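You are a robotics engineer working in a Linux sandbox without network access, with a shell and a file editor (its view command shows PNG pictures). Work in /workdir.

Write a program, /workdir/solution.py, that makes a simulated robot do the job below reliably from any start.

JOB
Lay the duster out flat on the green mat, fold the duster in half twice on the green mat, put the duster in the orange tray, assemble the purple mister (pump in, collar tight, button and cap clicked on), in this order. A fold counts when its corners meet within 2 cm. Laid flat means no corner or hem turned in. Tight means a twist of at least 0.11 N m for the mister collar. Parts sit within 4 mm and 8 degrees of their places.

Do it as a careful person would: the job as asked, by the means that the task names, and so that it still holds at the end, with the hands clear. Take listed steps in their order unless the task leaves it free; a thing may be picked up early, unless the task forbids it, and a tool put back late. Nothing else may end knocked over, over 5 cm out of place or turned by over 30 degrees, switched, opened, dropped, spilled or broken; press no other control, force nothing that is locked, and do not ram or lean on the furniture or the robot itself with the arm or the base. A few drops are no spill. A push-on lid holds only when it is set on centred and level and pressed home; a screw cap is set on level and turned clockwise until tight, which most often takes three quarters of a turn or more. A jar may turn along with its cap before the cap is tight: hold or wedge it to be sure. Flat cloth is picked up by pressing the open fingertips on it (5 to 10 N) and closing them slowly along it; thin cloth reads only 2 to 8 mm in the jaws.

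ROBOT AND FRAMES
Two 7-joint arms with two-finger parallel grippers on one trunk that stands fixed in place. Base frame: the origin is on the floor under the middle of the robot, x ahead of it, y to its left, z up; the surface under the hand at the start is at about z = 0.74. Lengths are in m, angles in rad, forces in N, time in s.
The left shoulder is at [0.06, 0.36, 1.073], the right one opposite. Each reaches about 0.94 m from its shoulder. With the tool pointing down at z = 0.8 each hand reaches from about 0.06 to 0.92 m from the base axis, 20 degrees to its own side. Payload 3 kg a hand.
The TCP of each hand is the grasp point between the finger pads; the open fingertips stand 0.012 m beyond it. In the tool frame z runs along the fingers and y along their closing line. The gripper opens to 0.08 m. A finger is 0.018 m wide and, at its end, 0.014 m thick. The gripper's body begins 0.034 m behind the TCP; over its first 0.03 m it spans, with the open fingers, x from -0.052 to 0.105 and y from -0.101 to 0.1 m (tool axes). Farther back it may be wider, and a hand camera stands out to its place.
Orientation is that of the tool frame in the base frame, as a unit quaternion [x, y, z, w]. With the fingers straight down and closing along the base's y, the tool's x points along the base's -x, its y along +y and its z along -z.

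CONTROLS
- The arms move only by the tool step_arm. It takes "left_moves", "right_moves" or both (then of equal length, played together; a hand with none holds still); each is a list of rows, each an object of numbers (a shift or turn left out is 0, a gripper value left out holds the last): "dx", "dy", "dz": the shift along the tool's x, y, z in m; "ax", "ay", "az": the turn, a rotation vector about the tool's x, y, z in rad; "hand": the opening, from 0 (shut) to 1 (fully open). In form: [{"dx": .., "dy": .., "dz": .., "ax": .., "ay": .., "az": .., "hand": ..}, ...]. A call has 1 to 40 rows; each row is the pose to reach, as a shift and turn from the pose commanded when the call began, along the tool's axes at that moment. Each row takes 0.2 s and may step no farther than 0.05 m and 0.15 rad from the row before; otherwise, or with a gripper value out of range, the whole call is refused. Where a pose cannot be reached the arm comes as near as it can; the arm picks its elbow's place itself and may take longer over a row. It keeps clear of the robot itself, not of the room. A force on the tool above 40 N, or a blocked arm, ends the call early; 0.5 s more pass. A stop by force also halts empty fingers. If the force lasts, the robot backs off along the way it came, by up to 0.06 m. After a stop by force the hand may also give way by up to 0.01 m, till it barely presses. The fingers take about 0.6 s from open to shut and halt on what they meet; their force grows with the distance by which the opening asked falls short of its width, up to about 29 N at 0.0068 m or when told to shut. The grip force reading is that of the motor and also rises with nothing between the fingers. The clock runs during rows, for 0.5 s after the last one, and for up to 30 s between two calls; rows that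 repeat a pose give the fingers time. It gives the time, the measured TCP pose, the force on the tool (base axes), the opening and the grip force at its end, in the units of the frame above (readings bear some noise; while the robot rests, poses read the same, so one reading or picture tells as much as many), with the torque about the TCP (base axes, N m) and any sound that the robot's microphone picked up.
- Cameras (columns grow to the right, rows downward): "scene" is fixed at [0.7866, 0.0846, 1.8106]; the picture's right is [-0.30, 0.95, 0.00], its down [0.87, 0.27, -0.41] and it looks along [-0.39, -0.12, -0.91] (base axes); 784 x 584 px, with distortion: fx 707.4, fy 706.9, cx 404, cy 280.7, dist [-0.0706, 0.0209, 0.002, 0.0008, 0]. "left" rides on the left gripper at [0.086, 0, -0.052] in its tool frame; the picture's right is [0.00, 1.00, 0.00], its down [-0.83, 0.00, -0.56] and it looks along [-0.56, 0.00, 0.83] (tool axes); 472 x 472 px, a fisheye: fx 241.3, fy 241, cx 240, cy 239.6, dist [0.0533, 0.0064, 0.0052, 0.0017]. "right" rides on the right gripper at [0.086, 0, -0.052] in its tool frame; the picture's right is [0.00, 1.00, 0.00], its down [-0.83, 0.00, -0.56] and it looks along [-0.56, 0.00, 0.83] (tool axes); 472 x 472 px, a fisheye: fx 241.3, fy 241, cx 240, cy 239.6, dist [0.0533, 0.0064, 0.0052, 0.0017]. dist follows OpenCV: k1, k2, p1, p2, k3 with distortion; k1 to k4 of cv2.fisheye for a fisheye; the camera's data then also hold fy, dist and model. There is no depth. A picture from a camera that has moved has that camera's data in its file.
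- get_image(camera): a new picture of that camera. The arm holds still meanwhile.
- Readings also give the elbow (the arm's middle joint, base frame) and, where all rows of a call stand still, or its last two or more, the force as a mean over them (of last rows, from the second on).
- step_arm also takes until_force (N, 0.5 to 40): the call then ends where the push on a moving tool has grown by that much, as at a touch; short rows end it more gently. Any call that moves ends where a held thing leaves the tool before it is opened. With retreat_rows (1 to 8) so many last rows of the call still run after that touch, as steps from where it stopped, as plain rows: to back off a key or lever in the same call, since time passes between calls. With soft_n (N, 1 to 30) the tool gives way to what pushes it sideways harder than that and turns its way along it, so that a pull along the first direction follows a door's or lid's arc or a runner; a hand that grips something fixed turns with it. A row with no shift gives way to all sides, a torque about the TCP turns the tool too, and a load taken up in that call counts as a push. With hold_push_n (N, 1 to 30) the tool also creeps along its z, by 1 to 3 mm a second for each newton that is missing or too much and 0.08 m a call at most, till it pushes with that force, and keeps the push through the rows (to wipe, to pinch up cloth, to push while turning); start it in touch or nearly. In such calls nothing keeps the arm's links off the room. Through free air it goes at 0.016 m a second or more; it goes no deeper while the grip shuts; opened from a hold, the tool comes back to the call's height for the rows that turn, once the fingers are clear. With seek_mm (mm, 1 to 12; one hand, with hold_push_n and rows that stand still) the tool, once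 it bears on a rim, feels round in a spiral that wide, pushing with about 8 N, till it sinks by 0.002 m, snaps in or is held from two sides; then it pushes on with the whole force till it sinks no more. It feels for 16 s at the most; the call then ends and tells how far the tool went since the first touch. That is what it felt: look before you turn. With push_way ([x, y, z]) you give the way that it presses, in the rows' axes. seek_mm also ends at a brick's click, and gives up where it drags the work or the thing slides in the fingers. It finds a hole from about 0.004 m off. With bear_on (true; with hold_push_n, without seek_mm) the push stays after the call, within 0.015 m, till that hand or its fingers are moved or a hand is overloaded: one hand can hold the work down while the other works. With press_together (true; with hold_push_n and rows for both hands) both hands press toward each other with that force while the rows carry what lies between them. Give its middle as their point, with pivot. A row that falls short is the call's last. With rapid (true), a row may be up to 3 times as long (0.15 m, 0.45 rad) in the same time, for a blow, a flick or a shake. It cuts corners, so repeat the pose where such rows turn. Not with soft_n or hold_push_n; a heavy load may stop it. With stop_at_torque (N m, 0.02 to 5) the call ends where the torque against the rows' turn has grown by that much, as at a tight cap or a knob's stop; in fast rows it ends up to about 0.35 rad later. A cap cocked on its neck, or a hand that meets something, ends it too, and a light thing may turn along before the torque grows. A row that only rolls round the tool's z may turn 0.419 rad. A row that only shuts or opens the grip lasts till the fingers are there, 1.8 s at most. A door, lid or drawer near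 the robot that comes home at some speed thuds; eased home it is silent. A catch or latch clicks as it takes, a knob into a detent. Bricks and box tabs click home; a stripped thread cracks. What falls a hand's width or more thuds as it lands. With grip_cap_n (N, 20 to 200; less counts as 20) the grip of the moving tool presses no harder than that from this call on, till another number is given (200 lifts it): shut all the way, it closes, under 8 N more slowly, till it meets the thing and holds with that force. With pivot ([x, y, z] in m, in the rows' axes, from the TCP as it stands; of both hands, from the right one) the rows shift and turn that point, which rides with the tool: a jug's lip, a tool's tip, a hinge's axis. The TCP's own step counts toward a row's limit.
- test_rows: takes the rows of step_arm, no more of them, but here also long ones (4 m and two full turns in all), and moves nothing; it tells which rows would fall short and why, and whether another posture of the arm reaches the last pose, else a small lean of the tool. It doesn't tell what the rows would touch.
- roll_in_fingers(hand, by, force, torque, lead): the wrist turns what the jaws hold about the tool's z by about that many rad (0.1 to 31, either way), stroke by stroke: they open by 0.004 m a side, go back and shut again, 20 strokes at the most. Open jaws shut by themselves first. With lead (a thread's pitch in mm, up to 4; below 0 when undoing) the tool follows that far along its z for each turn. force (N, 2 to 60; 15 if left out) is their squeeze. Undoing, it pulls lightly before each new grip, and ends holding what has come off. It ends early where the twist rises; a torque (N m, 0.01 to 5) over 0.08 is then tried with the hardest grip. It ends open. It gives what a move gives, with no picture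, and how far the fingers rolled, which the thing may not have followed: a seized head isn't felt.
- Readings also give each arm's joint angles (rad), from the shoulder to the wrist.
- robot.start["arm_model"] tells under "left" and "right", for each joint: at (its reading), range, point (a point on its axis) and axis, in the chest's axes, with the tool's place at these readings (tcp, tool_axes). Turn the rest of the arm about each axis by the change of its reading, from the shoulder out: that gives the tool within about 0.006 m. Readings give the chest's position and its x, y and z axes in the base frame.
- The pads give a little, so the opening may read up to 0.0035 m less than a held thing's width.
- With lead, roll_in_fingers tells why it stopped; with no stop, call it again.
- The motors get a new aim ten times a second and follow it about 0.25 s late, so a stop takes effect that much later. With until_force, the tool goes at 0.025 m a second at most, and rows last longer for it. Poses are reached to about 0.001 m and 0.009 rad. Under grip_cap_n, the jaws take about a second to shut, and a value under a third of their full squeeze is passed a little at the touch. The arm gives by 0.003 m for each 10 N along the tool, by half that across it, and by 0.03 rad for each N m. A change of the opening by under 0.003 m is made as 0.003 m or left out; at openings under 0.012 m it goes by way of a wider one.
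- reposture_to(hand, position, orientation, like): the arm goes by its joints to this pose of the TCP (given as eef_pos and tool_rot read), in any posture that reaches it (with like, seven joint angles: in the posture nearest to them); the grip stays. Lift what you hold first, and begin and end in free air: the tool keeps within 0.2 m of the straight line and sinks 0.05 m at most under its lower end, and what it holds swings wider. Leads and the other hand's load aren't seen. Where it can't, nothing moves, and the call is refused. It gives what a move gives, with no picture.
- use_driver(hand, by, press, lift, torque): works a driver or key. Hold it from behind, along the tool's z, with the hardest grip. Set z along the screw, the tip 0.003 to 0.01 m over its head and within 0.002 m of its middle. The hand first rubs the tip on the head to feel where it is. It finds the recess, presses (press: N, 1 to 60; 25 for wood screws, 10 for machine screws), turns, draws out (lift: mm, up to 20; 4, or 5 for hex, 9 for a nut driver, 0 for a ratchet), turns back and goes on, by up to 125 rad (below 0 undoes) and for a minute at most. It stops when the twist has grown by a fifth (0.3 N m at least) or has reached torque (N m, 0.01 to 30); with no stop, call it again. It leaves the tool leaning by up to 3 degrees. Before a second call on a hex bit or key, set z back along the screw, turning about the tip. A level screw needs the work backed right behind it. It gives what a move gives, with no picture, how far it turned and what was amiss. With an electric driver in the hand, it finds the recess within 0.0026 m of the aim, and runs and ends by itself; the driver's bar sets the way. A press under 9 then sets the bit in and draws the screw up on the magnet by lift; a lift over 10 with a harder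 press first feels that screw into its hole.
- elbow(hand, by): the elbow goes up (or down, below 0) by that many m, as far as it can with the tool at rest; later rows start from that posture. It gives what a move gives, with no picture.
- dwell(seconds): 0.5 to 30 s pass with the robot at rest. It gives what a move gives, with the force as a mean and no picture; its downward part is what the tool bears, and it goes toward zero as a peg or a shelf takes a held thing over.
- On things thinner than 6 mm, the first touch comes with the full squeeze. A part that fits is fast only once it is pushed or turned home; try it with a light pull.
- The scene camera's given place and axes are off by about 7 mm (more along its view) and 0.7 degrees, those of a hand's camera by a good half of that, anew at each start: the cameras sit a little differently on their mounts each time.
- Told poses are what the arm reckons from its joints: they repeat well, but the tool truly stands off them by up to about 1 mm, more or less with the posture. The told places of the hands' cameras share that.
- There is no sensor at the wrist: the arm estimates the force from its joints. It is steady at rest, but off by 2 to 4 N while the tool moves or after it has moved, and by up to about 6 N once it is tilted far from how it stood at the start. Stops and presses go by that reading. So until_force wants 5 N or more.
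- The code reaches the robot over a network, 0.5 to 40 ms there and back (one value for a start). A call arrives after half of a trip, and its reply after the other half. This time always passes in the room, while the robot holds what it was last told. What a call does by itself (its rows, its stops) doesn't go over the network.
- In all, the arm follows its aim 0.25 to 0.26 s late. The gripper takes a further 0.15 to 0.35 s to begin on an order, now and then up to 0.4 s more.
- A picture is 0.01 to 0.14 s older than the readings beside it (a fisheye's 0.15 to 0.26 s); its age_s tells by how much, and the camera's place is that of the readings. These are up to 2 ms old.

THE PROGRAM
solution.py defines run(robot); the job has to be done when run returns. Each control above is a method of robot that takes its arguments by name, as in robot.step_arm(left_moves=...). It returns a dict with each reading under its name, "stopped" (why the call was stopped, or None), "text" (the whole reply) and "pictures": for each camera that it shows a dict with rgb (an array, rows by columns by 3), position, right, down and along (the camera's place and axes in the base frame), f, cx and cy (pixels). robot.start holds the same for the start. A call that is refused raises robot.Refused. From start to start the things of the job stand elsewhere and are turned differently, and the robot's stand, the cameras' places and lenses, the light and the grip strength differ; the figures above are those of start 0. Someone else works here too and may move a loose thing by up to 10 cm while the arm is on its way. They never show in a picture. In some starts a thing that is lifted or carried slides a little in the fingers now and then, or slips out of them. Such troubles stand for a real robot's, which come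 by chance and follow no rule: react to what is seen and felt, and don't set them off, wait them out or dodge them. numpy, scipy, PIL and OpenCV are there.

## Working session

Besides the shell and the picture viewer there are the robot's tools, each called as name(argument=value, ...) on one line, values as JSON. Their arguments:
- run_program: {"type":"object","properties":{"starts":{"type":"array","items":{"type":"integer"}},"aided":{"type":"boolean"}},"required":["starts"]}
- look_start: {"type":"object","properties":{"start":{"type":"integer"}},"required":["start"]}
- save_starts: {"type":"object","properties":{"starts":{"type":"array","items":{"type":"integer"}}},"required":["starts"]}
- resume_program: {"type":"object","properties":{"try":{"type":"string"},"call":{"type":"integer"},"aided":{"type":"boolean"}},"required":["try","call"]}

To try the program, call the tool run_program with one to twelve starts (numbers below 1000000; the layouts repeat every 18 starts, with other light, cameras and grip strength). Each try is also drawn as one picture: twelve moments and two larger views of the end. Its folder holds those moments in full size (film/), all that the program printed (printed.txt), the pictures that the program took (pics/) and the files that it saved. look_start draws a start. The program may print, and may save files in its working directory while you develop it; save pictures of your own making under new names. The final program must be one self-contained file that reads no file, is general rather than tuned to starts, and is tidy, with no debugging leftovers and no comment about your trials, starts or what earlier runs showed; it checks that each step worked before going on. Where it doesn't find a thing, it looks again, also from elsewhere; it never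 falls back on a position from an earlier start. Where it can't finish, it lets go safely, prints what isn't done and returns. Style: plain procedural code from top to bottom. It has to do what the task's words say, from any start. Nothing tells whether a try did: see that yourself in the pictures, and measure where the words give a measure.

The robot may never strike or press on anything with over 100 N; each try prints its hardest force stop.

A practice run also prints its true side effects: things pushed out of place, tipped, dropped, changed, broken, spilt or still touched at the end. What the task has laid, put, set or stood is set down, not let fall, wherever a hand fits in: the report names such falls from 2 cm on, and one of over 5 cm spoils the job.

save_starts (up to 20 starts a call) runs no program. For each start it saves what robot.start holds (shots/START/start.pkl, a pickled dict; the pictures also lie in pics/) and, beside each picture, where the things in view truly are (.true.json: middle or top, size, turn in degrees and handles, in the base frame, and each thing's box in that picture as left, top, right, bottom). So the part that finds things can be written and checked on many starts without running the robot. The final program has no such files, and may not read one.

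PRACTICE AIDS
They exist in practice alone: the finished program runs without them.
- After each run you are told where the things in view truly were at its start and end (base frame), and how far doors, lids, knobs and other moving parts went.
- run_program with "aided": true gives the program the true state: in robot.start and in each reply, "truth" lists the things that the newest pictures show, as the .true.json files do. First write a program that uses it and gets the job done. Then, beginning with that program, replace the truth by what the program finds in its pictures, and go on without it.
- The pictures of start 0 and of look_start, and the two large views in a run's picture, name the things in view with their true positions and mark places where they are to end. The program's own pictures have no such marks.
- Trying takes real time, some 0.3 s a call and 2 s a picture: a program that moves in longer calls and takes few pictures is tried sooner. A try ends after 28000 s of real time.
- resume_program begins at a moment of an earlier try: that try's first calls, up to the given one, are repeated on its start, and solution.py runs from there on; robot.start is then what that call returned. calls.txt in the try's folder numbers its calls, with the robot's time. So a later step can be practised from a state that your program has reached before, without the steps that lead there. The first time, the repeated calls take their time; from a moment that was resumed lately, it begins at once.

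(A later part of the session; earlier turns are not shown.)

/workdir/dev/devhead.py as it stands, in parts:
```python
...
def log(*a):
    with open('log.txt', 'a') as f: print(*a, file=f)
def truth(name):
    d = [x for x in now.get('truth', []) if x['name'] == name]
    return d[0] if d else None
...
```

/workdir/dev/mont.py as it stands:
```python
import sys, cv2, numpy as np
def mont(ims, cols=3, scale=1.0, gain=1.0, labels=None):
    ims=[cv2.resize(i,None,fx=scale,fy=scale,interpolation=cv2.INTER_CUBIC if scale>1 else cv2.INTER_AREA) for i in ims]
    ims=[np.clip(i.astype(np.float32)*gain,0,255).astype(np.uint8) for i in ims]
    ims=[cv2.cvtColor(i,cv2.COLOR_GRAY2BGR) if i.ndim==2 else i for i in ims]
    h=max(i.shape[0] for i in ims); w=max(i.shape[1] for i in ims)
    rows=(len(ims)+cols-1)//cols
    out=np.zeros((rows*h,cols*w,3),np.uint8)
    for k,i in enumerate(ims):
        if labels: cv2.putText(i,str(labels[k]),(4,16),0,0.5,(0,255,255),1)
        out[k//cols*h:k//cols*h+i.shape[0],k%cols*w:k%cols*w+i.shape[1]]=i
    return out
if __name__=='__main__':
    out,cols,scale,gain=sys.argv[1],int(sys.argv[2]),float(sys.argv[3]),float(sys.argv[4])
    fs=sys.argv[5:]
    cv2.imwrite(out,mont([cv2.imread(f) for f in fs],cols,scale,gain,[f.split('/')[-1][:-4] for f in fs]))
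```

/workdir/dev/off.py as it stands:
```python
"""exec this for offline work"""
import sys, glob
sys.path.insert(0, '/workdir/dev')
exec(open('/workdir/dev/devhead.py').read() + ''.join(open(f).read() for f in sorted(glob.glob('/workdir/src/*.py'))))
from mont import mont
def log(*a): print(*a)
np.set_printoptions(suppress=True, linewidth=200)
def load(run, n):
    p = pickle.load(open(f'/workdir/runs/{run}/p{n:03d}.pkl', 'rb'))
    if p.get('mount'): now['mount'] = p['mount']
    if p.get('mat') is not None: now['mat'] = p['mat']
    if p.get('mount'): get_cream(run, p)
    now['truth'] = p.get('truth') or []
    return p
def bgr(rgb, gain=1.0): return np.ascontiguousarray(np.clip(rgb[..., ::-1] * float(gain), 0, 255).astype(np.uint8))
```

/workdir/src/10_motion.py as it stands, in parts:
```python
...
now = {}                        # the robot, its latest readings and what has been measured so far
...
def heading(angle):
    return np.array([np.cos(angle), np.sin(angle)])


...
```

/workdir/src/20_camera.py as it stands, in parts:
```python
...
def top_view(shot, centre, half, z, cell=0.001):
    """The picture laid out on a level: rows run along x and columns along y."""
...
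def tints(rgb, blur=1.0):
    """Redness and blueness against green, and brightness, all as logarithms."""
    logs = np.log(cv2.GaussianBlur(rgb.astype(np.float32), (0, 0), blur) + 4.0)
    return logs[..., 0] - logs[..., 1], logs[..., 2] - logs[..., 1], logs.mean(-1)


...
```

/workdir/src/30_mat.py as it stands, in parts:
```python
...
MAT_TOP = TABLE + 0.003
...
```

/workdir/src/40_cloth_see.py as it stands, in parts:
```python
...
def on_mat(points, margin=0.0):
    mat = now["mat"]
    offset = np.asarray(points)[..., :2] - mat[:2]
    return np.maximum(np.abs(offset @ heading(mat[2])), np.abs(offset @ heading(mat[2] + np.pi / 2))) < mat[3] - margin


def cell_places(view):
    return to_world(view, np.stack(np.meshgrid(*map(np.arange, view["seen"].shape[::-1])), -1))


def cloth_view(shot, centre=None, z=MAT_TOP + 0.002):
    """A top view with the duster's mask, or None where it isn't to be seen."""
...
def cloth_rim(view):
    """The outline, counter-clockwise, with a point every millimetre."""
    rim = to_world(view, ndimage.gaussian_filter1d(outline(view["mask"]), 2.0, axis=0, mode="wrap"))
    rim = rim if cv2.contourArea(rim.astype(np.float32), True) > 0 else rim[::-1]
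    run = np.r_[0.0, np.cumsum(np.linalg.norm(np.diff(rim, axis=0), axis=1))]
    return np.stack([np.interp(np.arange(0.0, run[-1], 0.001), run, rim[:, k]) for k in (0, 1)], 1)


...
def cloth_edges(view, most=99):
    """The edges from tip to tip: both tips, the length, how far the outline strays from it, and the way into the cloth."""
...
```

```bash
cd /workdir; cat > dev/sy.py <<'EOF'
import sys,glob,re
for d in sorted(glob.glob(f'/workdir/runs/{sys.argv[1]}_start*'),key=lambda d:int(d.split('start')[-1])):
    out=[]
    for l in open(d+'/log.txt'):
        w=l.split()
        if not w: continue
        if w[0]=='LOOK': out.append(f'{w[1]}:{w[7] if len(w)>7 else 0}')
        elif w[0]=='HANG': out.append('H')
        elif w[0]=='TAKEN': out.append('T%d'%(float(w[2])*1000))
        elif w[0]=='APEX': out.append('A' if '[]' not in l[:12] else 'a-')
        elif w[0]=='TAUT': out.append('P')
        elif w[0]=='TUGGED': out.append(last)
        elif w[0]=='STROKES': last=w[1]; out+=['(none)'] if 'None,' in l else []
        elif w[0]=='MISS': out.append('MISS' if len(w)==1 else 'nopose')
        elif w[0]=='RESULT':
            out.append('\n   '+re.sub(r'\s+',' ',l.strip()[7:]).replace('. ',' ').replace('.]',']')[:170]+'\n     ')
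            if w[1]=='duster': break
    print(d.split('/')[-1],' '.join(out))
EOF
python3 dev/sy.py 090; grep -h "RESULT mister\|RESULT ERROR" runs/090*/log.txt
```

```text
090_start36 17:0 
   duster the duster is not laid flat call 67 t 75.7 119
     
090_start38 12:0.226 H T3 A P 21:0.316 H T2 A P 30:0.331 H T1 a- MISS 37:0.184 H T3 a- MISS 44:0.274 H T2 A P 53:0.684 P 56:0.738 tug 57:0.89 tug 58:0.946 drag 59:1.006 P 62:0.742 tug 63:0.857 tug 64:0.91 tug 65:0.886 tug 66:0.838 H T2 A P 75:0.507 H T1 A P 84:0.624 
   duster the duster is not laid flat call 564 t 898.8 2605
     
090_start40 12:0.283 MISS 13:0.289 H T3 a- MISS 20:0.185 H T0 MISS 24:0.235 H T1 A P 33:0.722 P 36:0.763 tug 37:0.935 drag 38:0.997 
   flat 38 call 259 t 380.8 0.98
      P 41:0.519 
   fold1 41 call 282 True [8 2 2 8]
      53:0.273 
   fold2 53 call 317 along [-12 6 6 -0] across [-4 3 1 -0] z [17 1 3 7] xy 19 max 25
      
   tray 61 call 347 0.058 along [ 4 -52 28 20] across [-57 162 -50 -55] z [29 1 17 17] xy 229 max 229
      64:0.177 MISS 68:0.194 H T2 A P 77:0.245 MISS 78:0.254 MISS 79:0.256 H T1 A P 88:0.325 
   duster the duster is not laid flat call 559 t 838.3 2491
     
090_start41 12:0.224 H T2 A P 21:0.713 tug 22:0.245 H T2 A P 31:0.511 P 34:0.607 P 37:0.685 H T0 MISS 41:0.222 H T3 A P 50:0.586 P 53:0.701 P 56:0.744 tug 57:0.942 drag 58:1.015 P 61:0.795 P 64:0.739 tug 65:0.949 drag 66:1.015 P 69:0.79 H T1 a- MISS 76:0.214 
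   duster the duster is not laid flat call 548 t 830.7 2423
     
090_start42 13:0.219 H T1 A P 22:0.47 H T1 A P 31:0.742 tug 32:0.814 tug 33:0.864 tug 34:0.893 tug 35:0.877 P 38:0.757 tug 39:0.934 drag 40:0.954 tug 41:1.0 drag 42:1.008 P 45:0.776 tug 46:0.886 tug 47:0.847 tug 48:0.832 tug 49:0.752 P 52:0.76 tug 53:0.962 drag 54:0.991 drag 55:1.004 P 58:0.75 tug 59:0.837 tug 60:0.957 drag 61:1.024 
   flat 61 call 540 t 787.4 1.0
      P 64:0.525 
   fold1 64 call 568 True [ 7 16 16 7]
      75:0.271 
   fold2 75 call 600 along [ 3 -9 10 -4] across [-4 -3 11 -5] z [ 1 21 6 2] xy 23 max 28
      
   tray 80 call 631 None along [ 78 -44 -22 -11] across [-18 11 18 -11] z [ 3 4 9 14] xy 125 max 125
      81:0.196 H T1 A P 90:0.498 
   duster the duster is not laid flat call 692 t 1011.9 2542
     
090_start43 12:0.279 H T1 A P 21:0.658 H T1 A P 30:0.563 H T2 A P 39:0.725 tug 40:0.205 H T1 A P 49:0.701 P 52:0.718 tug 53:0.939 drag 54:0.952 (none) P 57:0.728 tug 58:0.857 tug 59:0.889 tug 60:0.925 drag 61:1.012 
   flat 61 call 450 t 673.2 0.98
      P 64:0.513 
   fold1 64 call 474 True [11 11 4 4]
      76:0.28 
   fold2 76 call 509 along [ 13 11 -8 -16] across [-1 4 -3 -0] z [ 1 11 11 18] xy 29 max 34
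      H T2 a- MISS 83:0.254 
   duster the duster is not laid flat call 563 t 850.5 2536
     
090_start46 12:0.26 H T2 A P 21:0.707 tug 22:0.904 (none) P 25:0.788 tug 26:0.899 tug 27:0.892 tug 28:0.889 tug 29:0.857 H T2 A P 38:0.59 H T2 A P 47:0.675 P 50:0.749 tug 51:0.95 (none) P 54:0.74 (none) P 57:0.756 tug 58:0.943 (none) P 61:0.753 (none) P 64:0.736 tug 65:0.946 (none) H T2 A P 74:0.537 H T2 A P 83:0.703 
   duster the duster is not laid flat call 573 t 930.6 2472
     
090_start47 12:0.274 H T1 a- MISS 19:0.249 MISS 23:0.195 H T2 A P 32:0.59 P 35:0.664 P 38:0.681 H T1 A P 47:0.607 P 50:0.655 tug 51:0.797 P 54:0.712 P 57:0.708 P 60:0.729 P 63:0.745 tug 64:0.888 tug 65:0.92 tug 66:0.927 tug 67:0.925 H T2 A P 76:0.6 P 79:0.695 
   duster the duster is not laid flat call 553 t 867.6 2458
     
090_start49 12:0.196 H T2 A P 21:0.671 P 24:0.731 MISS 25:0.218 H T0 MISS 29:0.198 H T2 A P 38:0.228 H T1 A P 47:0.605 P 50:0.806 tug 51:0.877 tug 52:0.891 tug 53:0.896 tug 54:0.903 P 57:0.72 tug 58:0.904 drag 59:1.007 P 62:0.794 tug 63:0.965 drag 64:1.01 P 67:0.738 tug 68:0.908 drag 69:1.001 P 72:0.795 
   duster the duster is not laid flat call 569 t 896.0 2428
     
090_start50 12:0.241 H T1 A P 21:0.65 P 24:0.709 H T2 A P 33:0.284 MISS 34:0.292 H T1 A P 43:0.597 P 46:0.677 H T2 A P 55:0.672 P 58:0.678 H T0 MISS 62:0.246 H T2 A P 71:0.243 H T1 a- MISS 78:0.184 
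   duster the duster is not laid flat call 490 t 758.9 2415
     
090_start51 12:0.268 H T3 A P 21:0.715 tug 22:0.909 drag 23:1.007 
   flat 23 call 129 t 187.8 1.0
      P 26:0.515 
   fold1 26 call 152 True [2 2 2 2]
      37:0.268 
   fold2 37 call 183 along [ 7 3 -0 -10] across [ 1 -0 -1 -0] z [ 1 3 7 17] xy 17 max 23
      
   tray 42 call 214 None along [ 20 7 -10 -16] across [-18 -11 5 24] z [11 11 6 1] xy 55 max 56
      43:0.236 H T1 A P 52:0.265 H T2 a- MISS 59:0.232 H T1 A P 68:0.597 H T1 A P 77:0.692 P 80:0.681 tug 81:0.861 tug 82:0.93 tug 83:0.943 drag 84:0.986 
   duster the duster is not laid flat call 509 t 806.0 2400
     
090_start53 12:0.269 H T1 A MISS 19:0.228 H T2 a- MISS 26:0.259 H T3 A P 35:0.358 H T2 a- MISS 42:0.259 H T2 a- MISS 49:0.207 MISS 50:0.209 H T1 A P 59:0.713 P 62:0.728 tug 63:0.96 (none) P 66:0.734 P 69:0.737 tug 70:0.954 (none) H T1 MISS 74:0.279 
   duster the duster is not laid flat call 507 t 800.3 2433
     
RESULT mister the mister's cap is not on call 732 t 970.9 1507
RESULT mister None call 840 t 1260.2 3136
RESULT mister the mister's cap is not on call 1288 t 1805.7 3977
RESULT mister None call 834 t 1200.8 2982
RESULT mister the mister's cap is not on call 1179 t 1739.2 3594
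RESULT mister the mister's cap is not on call 1229 t 1731.8 3767
RESULT mister None call 873 t 1320.1 3037
RESULT mister the mister's cap is not on call 1173 t 1714.6 3811
RESULT mister the mister's collar is not tight call 770 t 1160.0 2827
RESULT mister None call 851 t 1214.7 3139
RESULT mister the mister's collar is not tight call 774 t 1150.7 2874
RESULT mister the mister's cap is not on call 1203 t 1739.0 3806
```

```bash
cd /workdir && cat > dev/t36.py <<'EOF'
exec(open('/workdir/dev/off.py').read())
ims=[];lab=[]
for s,n in ((36,12),(38,59),(41,58),(41,66),(42,42),(42,55),(49,59),(49,64),(49,69),(51,84),(42,61),(43,61)):
    p=load(f'090_start{s}',n); v=cloth_view(p); t=truth('duster')
    if v is None:
        v=top_view(p,now['mat'][:2],0.29,MAT_TOP); red,blue,_=tints(v['rgb']); m=red>0.3; print('dyed',m.sum(),np.percentile(blue[m&on_mat(cell_places(v))],[5,25,50,75,95]))
    else:
        rim=cloth_rim(v); off=np.abs((rim-now['mat'][:2])@np.array([heading(now['mat'][2]),heading(now['mat'][2]+np.pi/2)]).T).max(0)
        print(s,n,t['lies_open'],t['top_z'],off.round(3),now['mat'][3].round(3),[(int(x['length']*1000),int(x['stray']*1000),int(x['tips'][0]['blunt']*1000),round(x['tips'][0]['angle'],2)) for x in cloth_edges(v)])
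    ims.append(bgr(v['rgb'],1.3)[60:520,60:520][::-1,::-1].copy()); lab.append(f'{s}:{n}')
cv2.imwrite('/workdir/v/a.png',mont(ims,4,0.8,1,lab))
EOF
python3 dev/t36.py | sed 's/np.float[0-9]*//g'
```

```text
dyed 41592 [-0.3396503  -0.25714087 -0.21948051 -0.19749212 -0.17675152]
38 59 1.0 0.756 [0.188 0.186] 0.194 [(302, 2, 2, 1.55), (304, 21, 3, 1.56), (278, 2, 2, 2.04), (298, 2, 4, 1.57)]
41 58 1.0 0.751 [0.177 0.169] 0.195 [(304, 2, 5, 1.58), (302, 11, 4, 1.54), (303, 5, 13, 1.54), (300, 4, 3, 1.55)]
41 66 1.0 0.75 [0.174 0.164] 0.195 [(302, 4, 5, 1.53), (303, 2, 5, 1.54), (302, 12, 12, 1.55), (304, 3, 4, 1.56)]
42 42 0.99 0.755 [0.185 0.17 ] 0.195 [(300, 11, 5, 1.57), (301, 2, 12, 1.57), (300, 2, 4, 1.53), (304, 3, 2, 1.55)]
42 55 0.98 0.759 [0.184 0.163] 0.195 [(299, 11, 7, 1.57), (301, 4, 11, 1.56), (295, 4, 6, 1.66), (300, 2, 0, 1.6)]
49 59 0.97 0.756 [0.179 0.164] 0.195 [(305, 4, 10, 1.51), (300, 4, 2, 1.52), (302, 3, 4, 1.51), (302, 8, 3, 1.56)]
49 64 0.98 0.754 [0.162 0.167] 0.195 [(303, 10, 10, 1.56), (301, 3, 1, 1.53), (301, 2, 3, 1.56), (302, 3, 3, 1.54)]
49 69 0.98 0.76 [0.179 0.164] 0.195 [(304, 10, 10, 1.55), (298, 10, 2, 1.51), (300, 3, 4, 1.51), (302, 3, 3, 1.54)]
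51 84 0.97 0.756 [0.177 0.175] 0.195 [(300, 7, 5, 1.55), (300, 4, 8, 1.58), (303, 2, 5, 1.53), (290, 4, 2, 1.57)]
42 61 1.0 0.755 [0.181 0.165] 0.195 [(304, 2, 4, 1.57), (302, 2, 2, 1.53), (301, 2, 2, 1.55), (304, 3, 0, 1.57)]
43 61 0.98 0.753 [0.178 0.164] 0.194 [(301, 3, 3, 1.55), (303, 3, 4, 1.54), (301, 2, 3, 1.55), (300, 2, 2, 1.6)]
```

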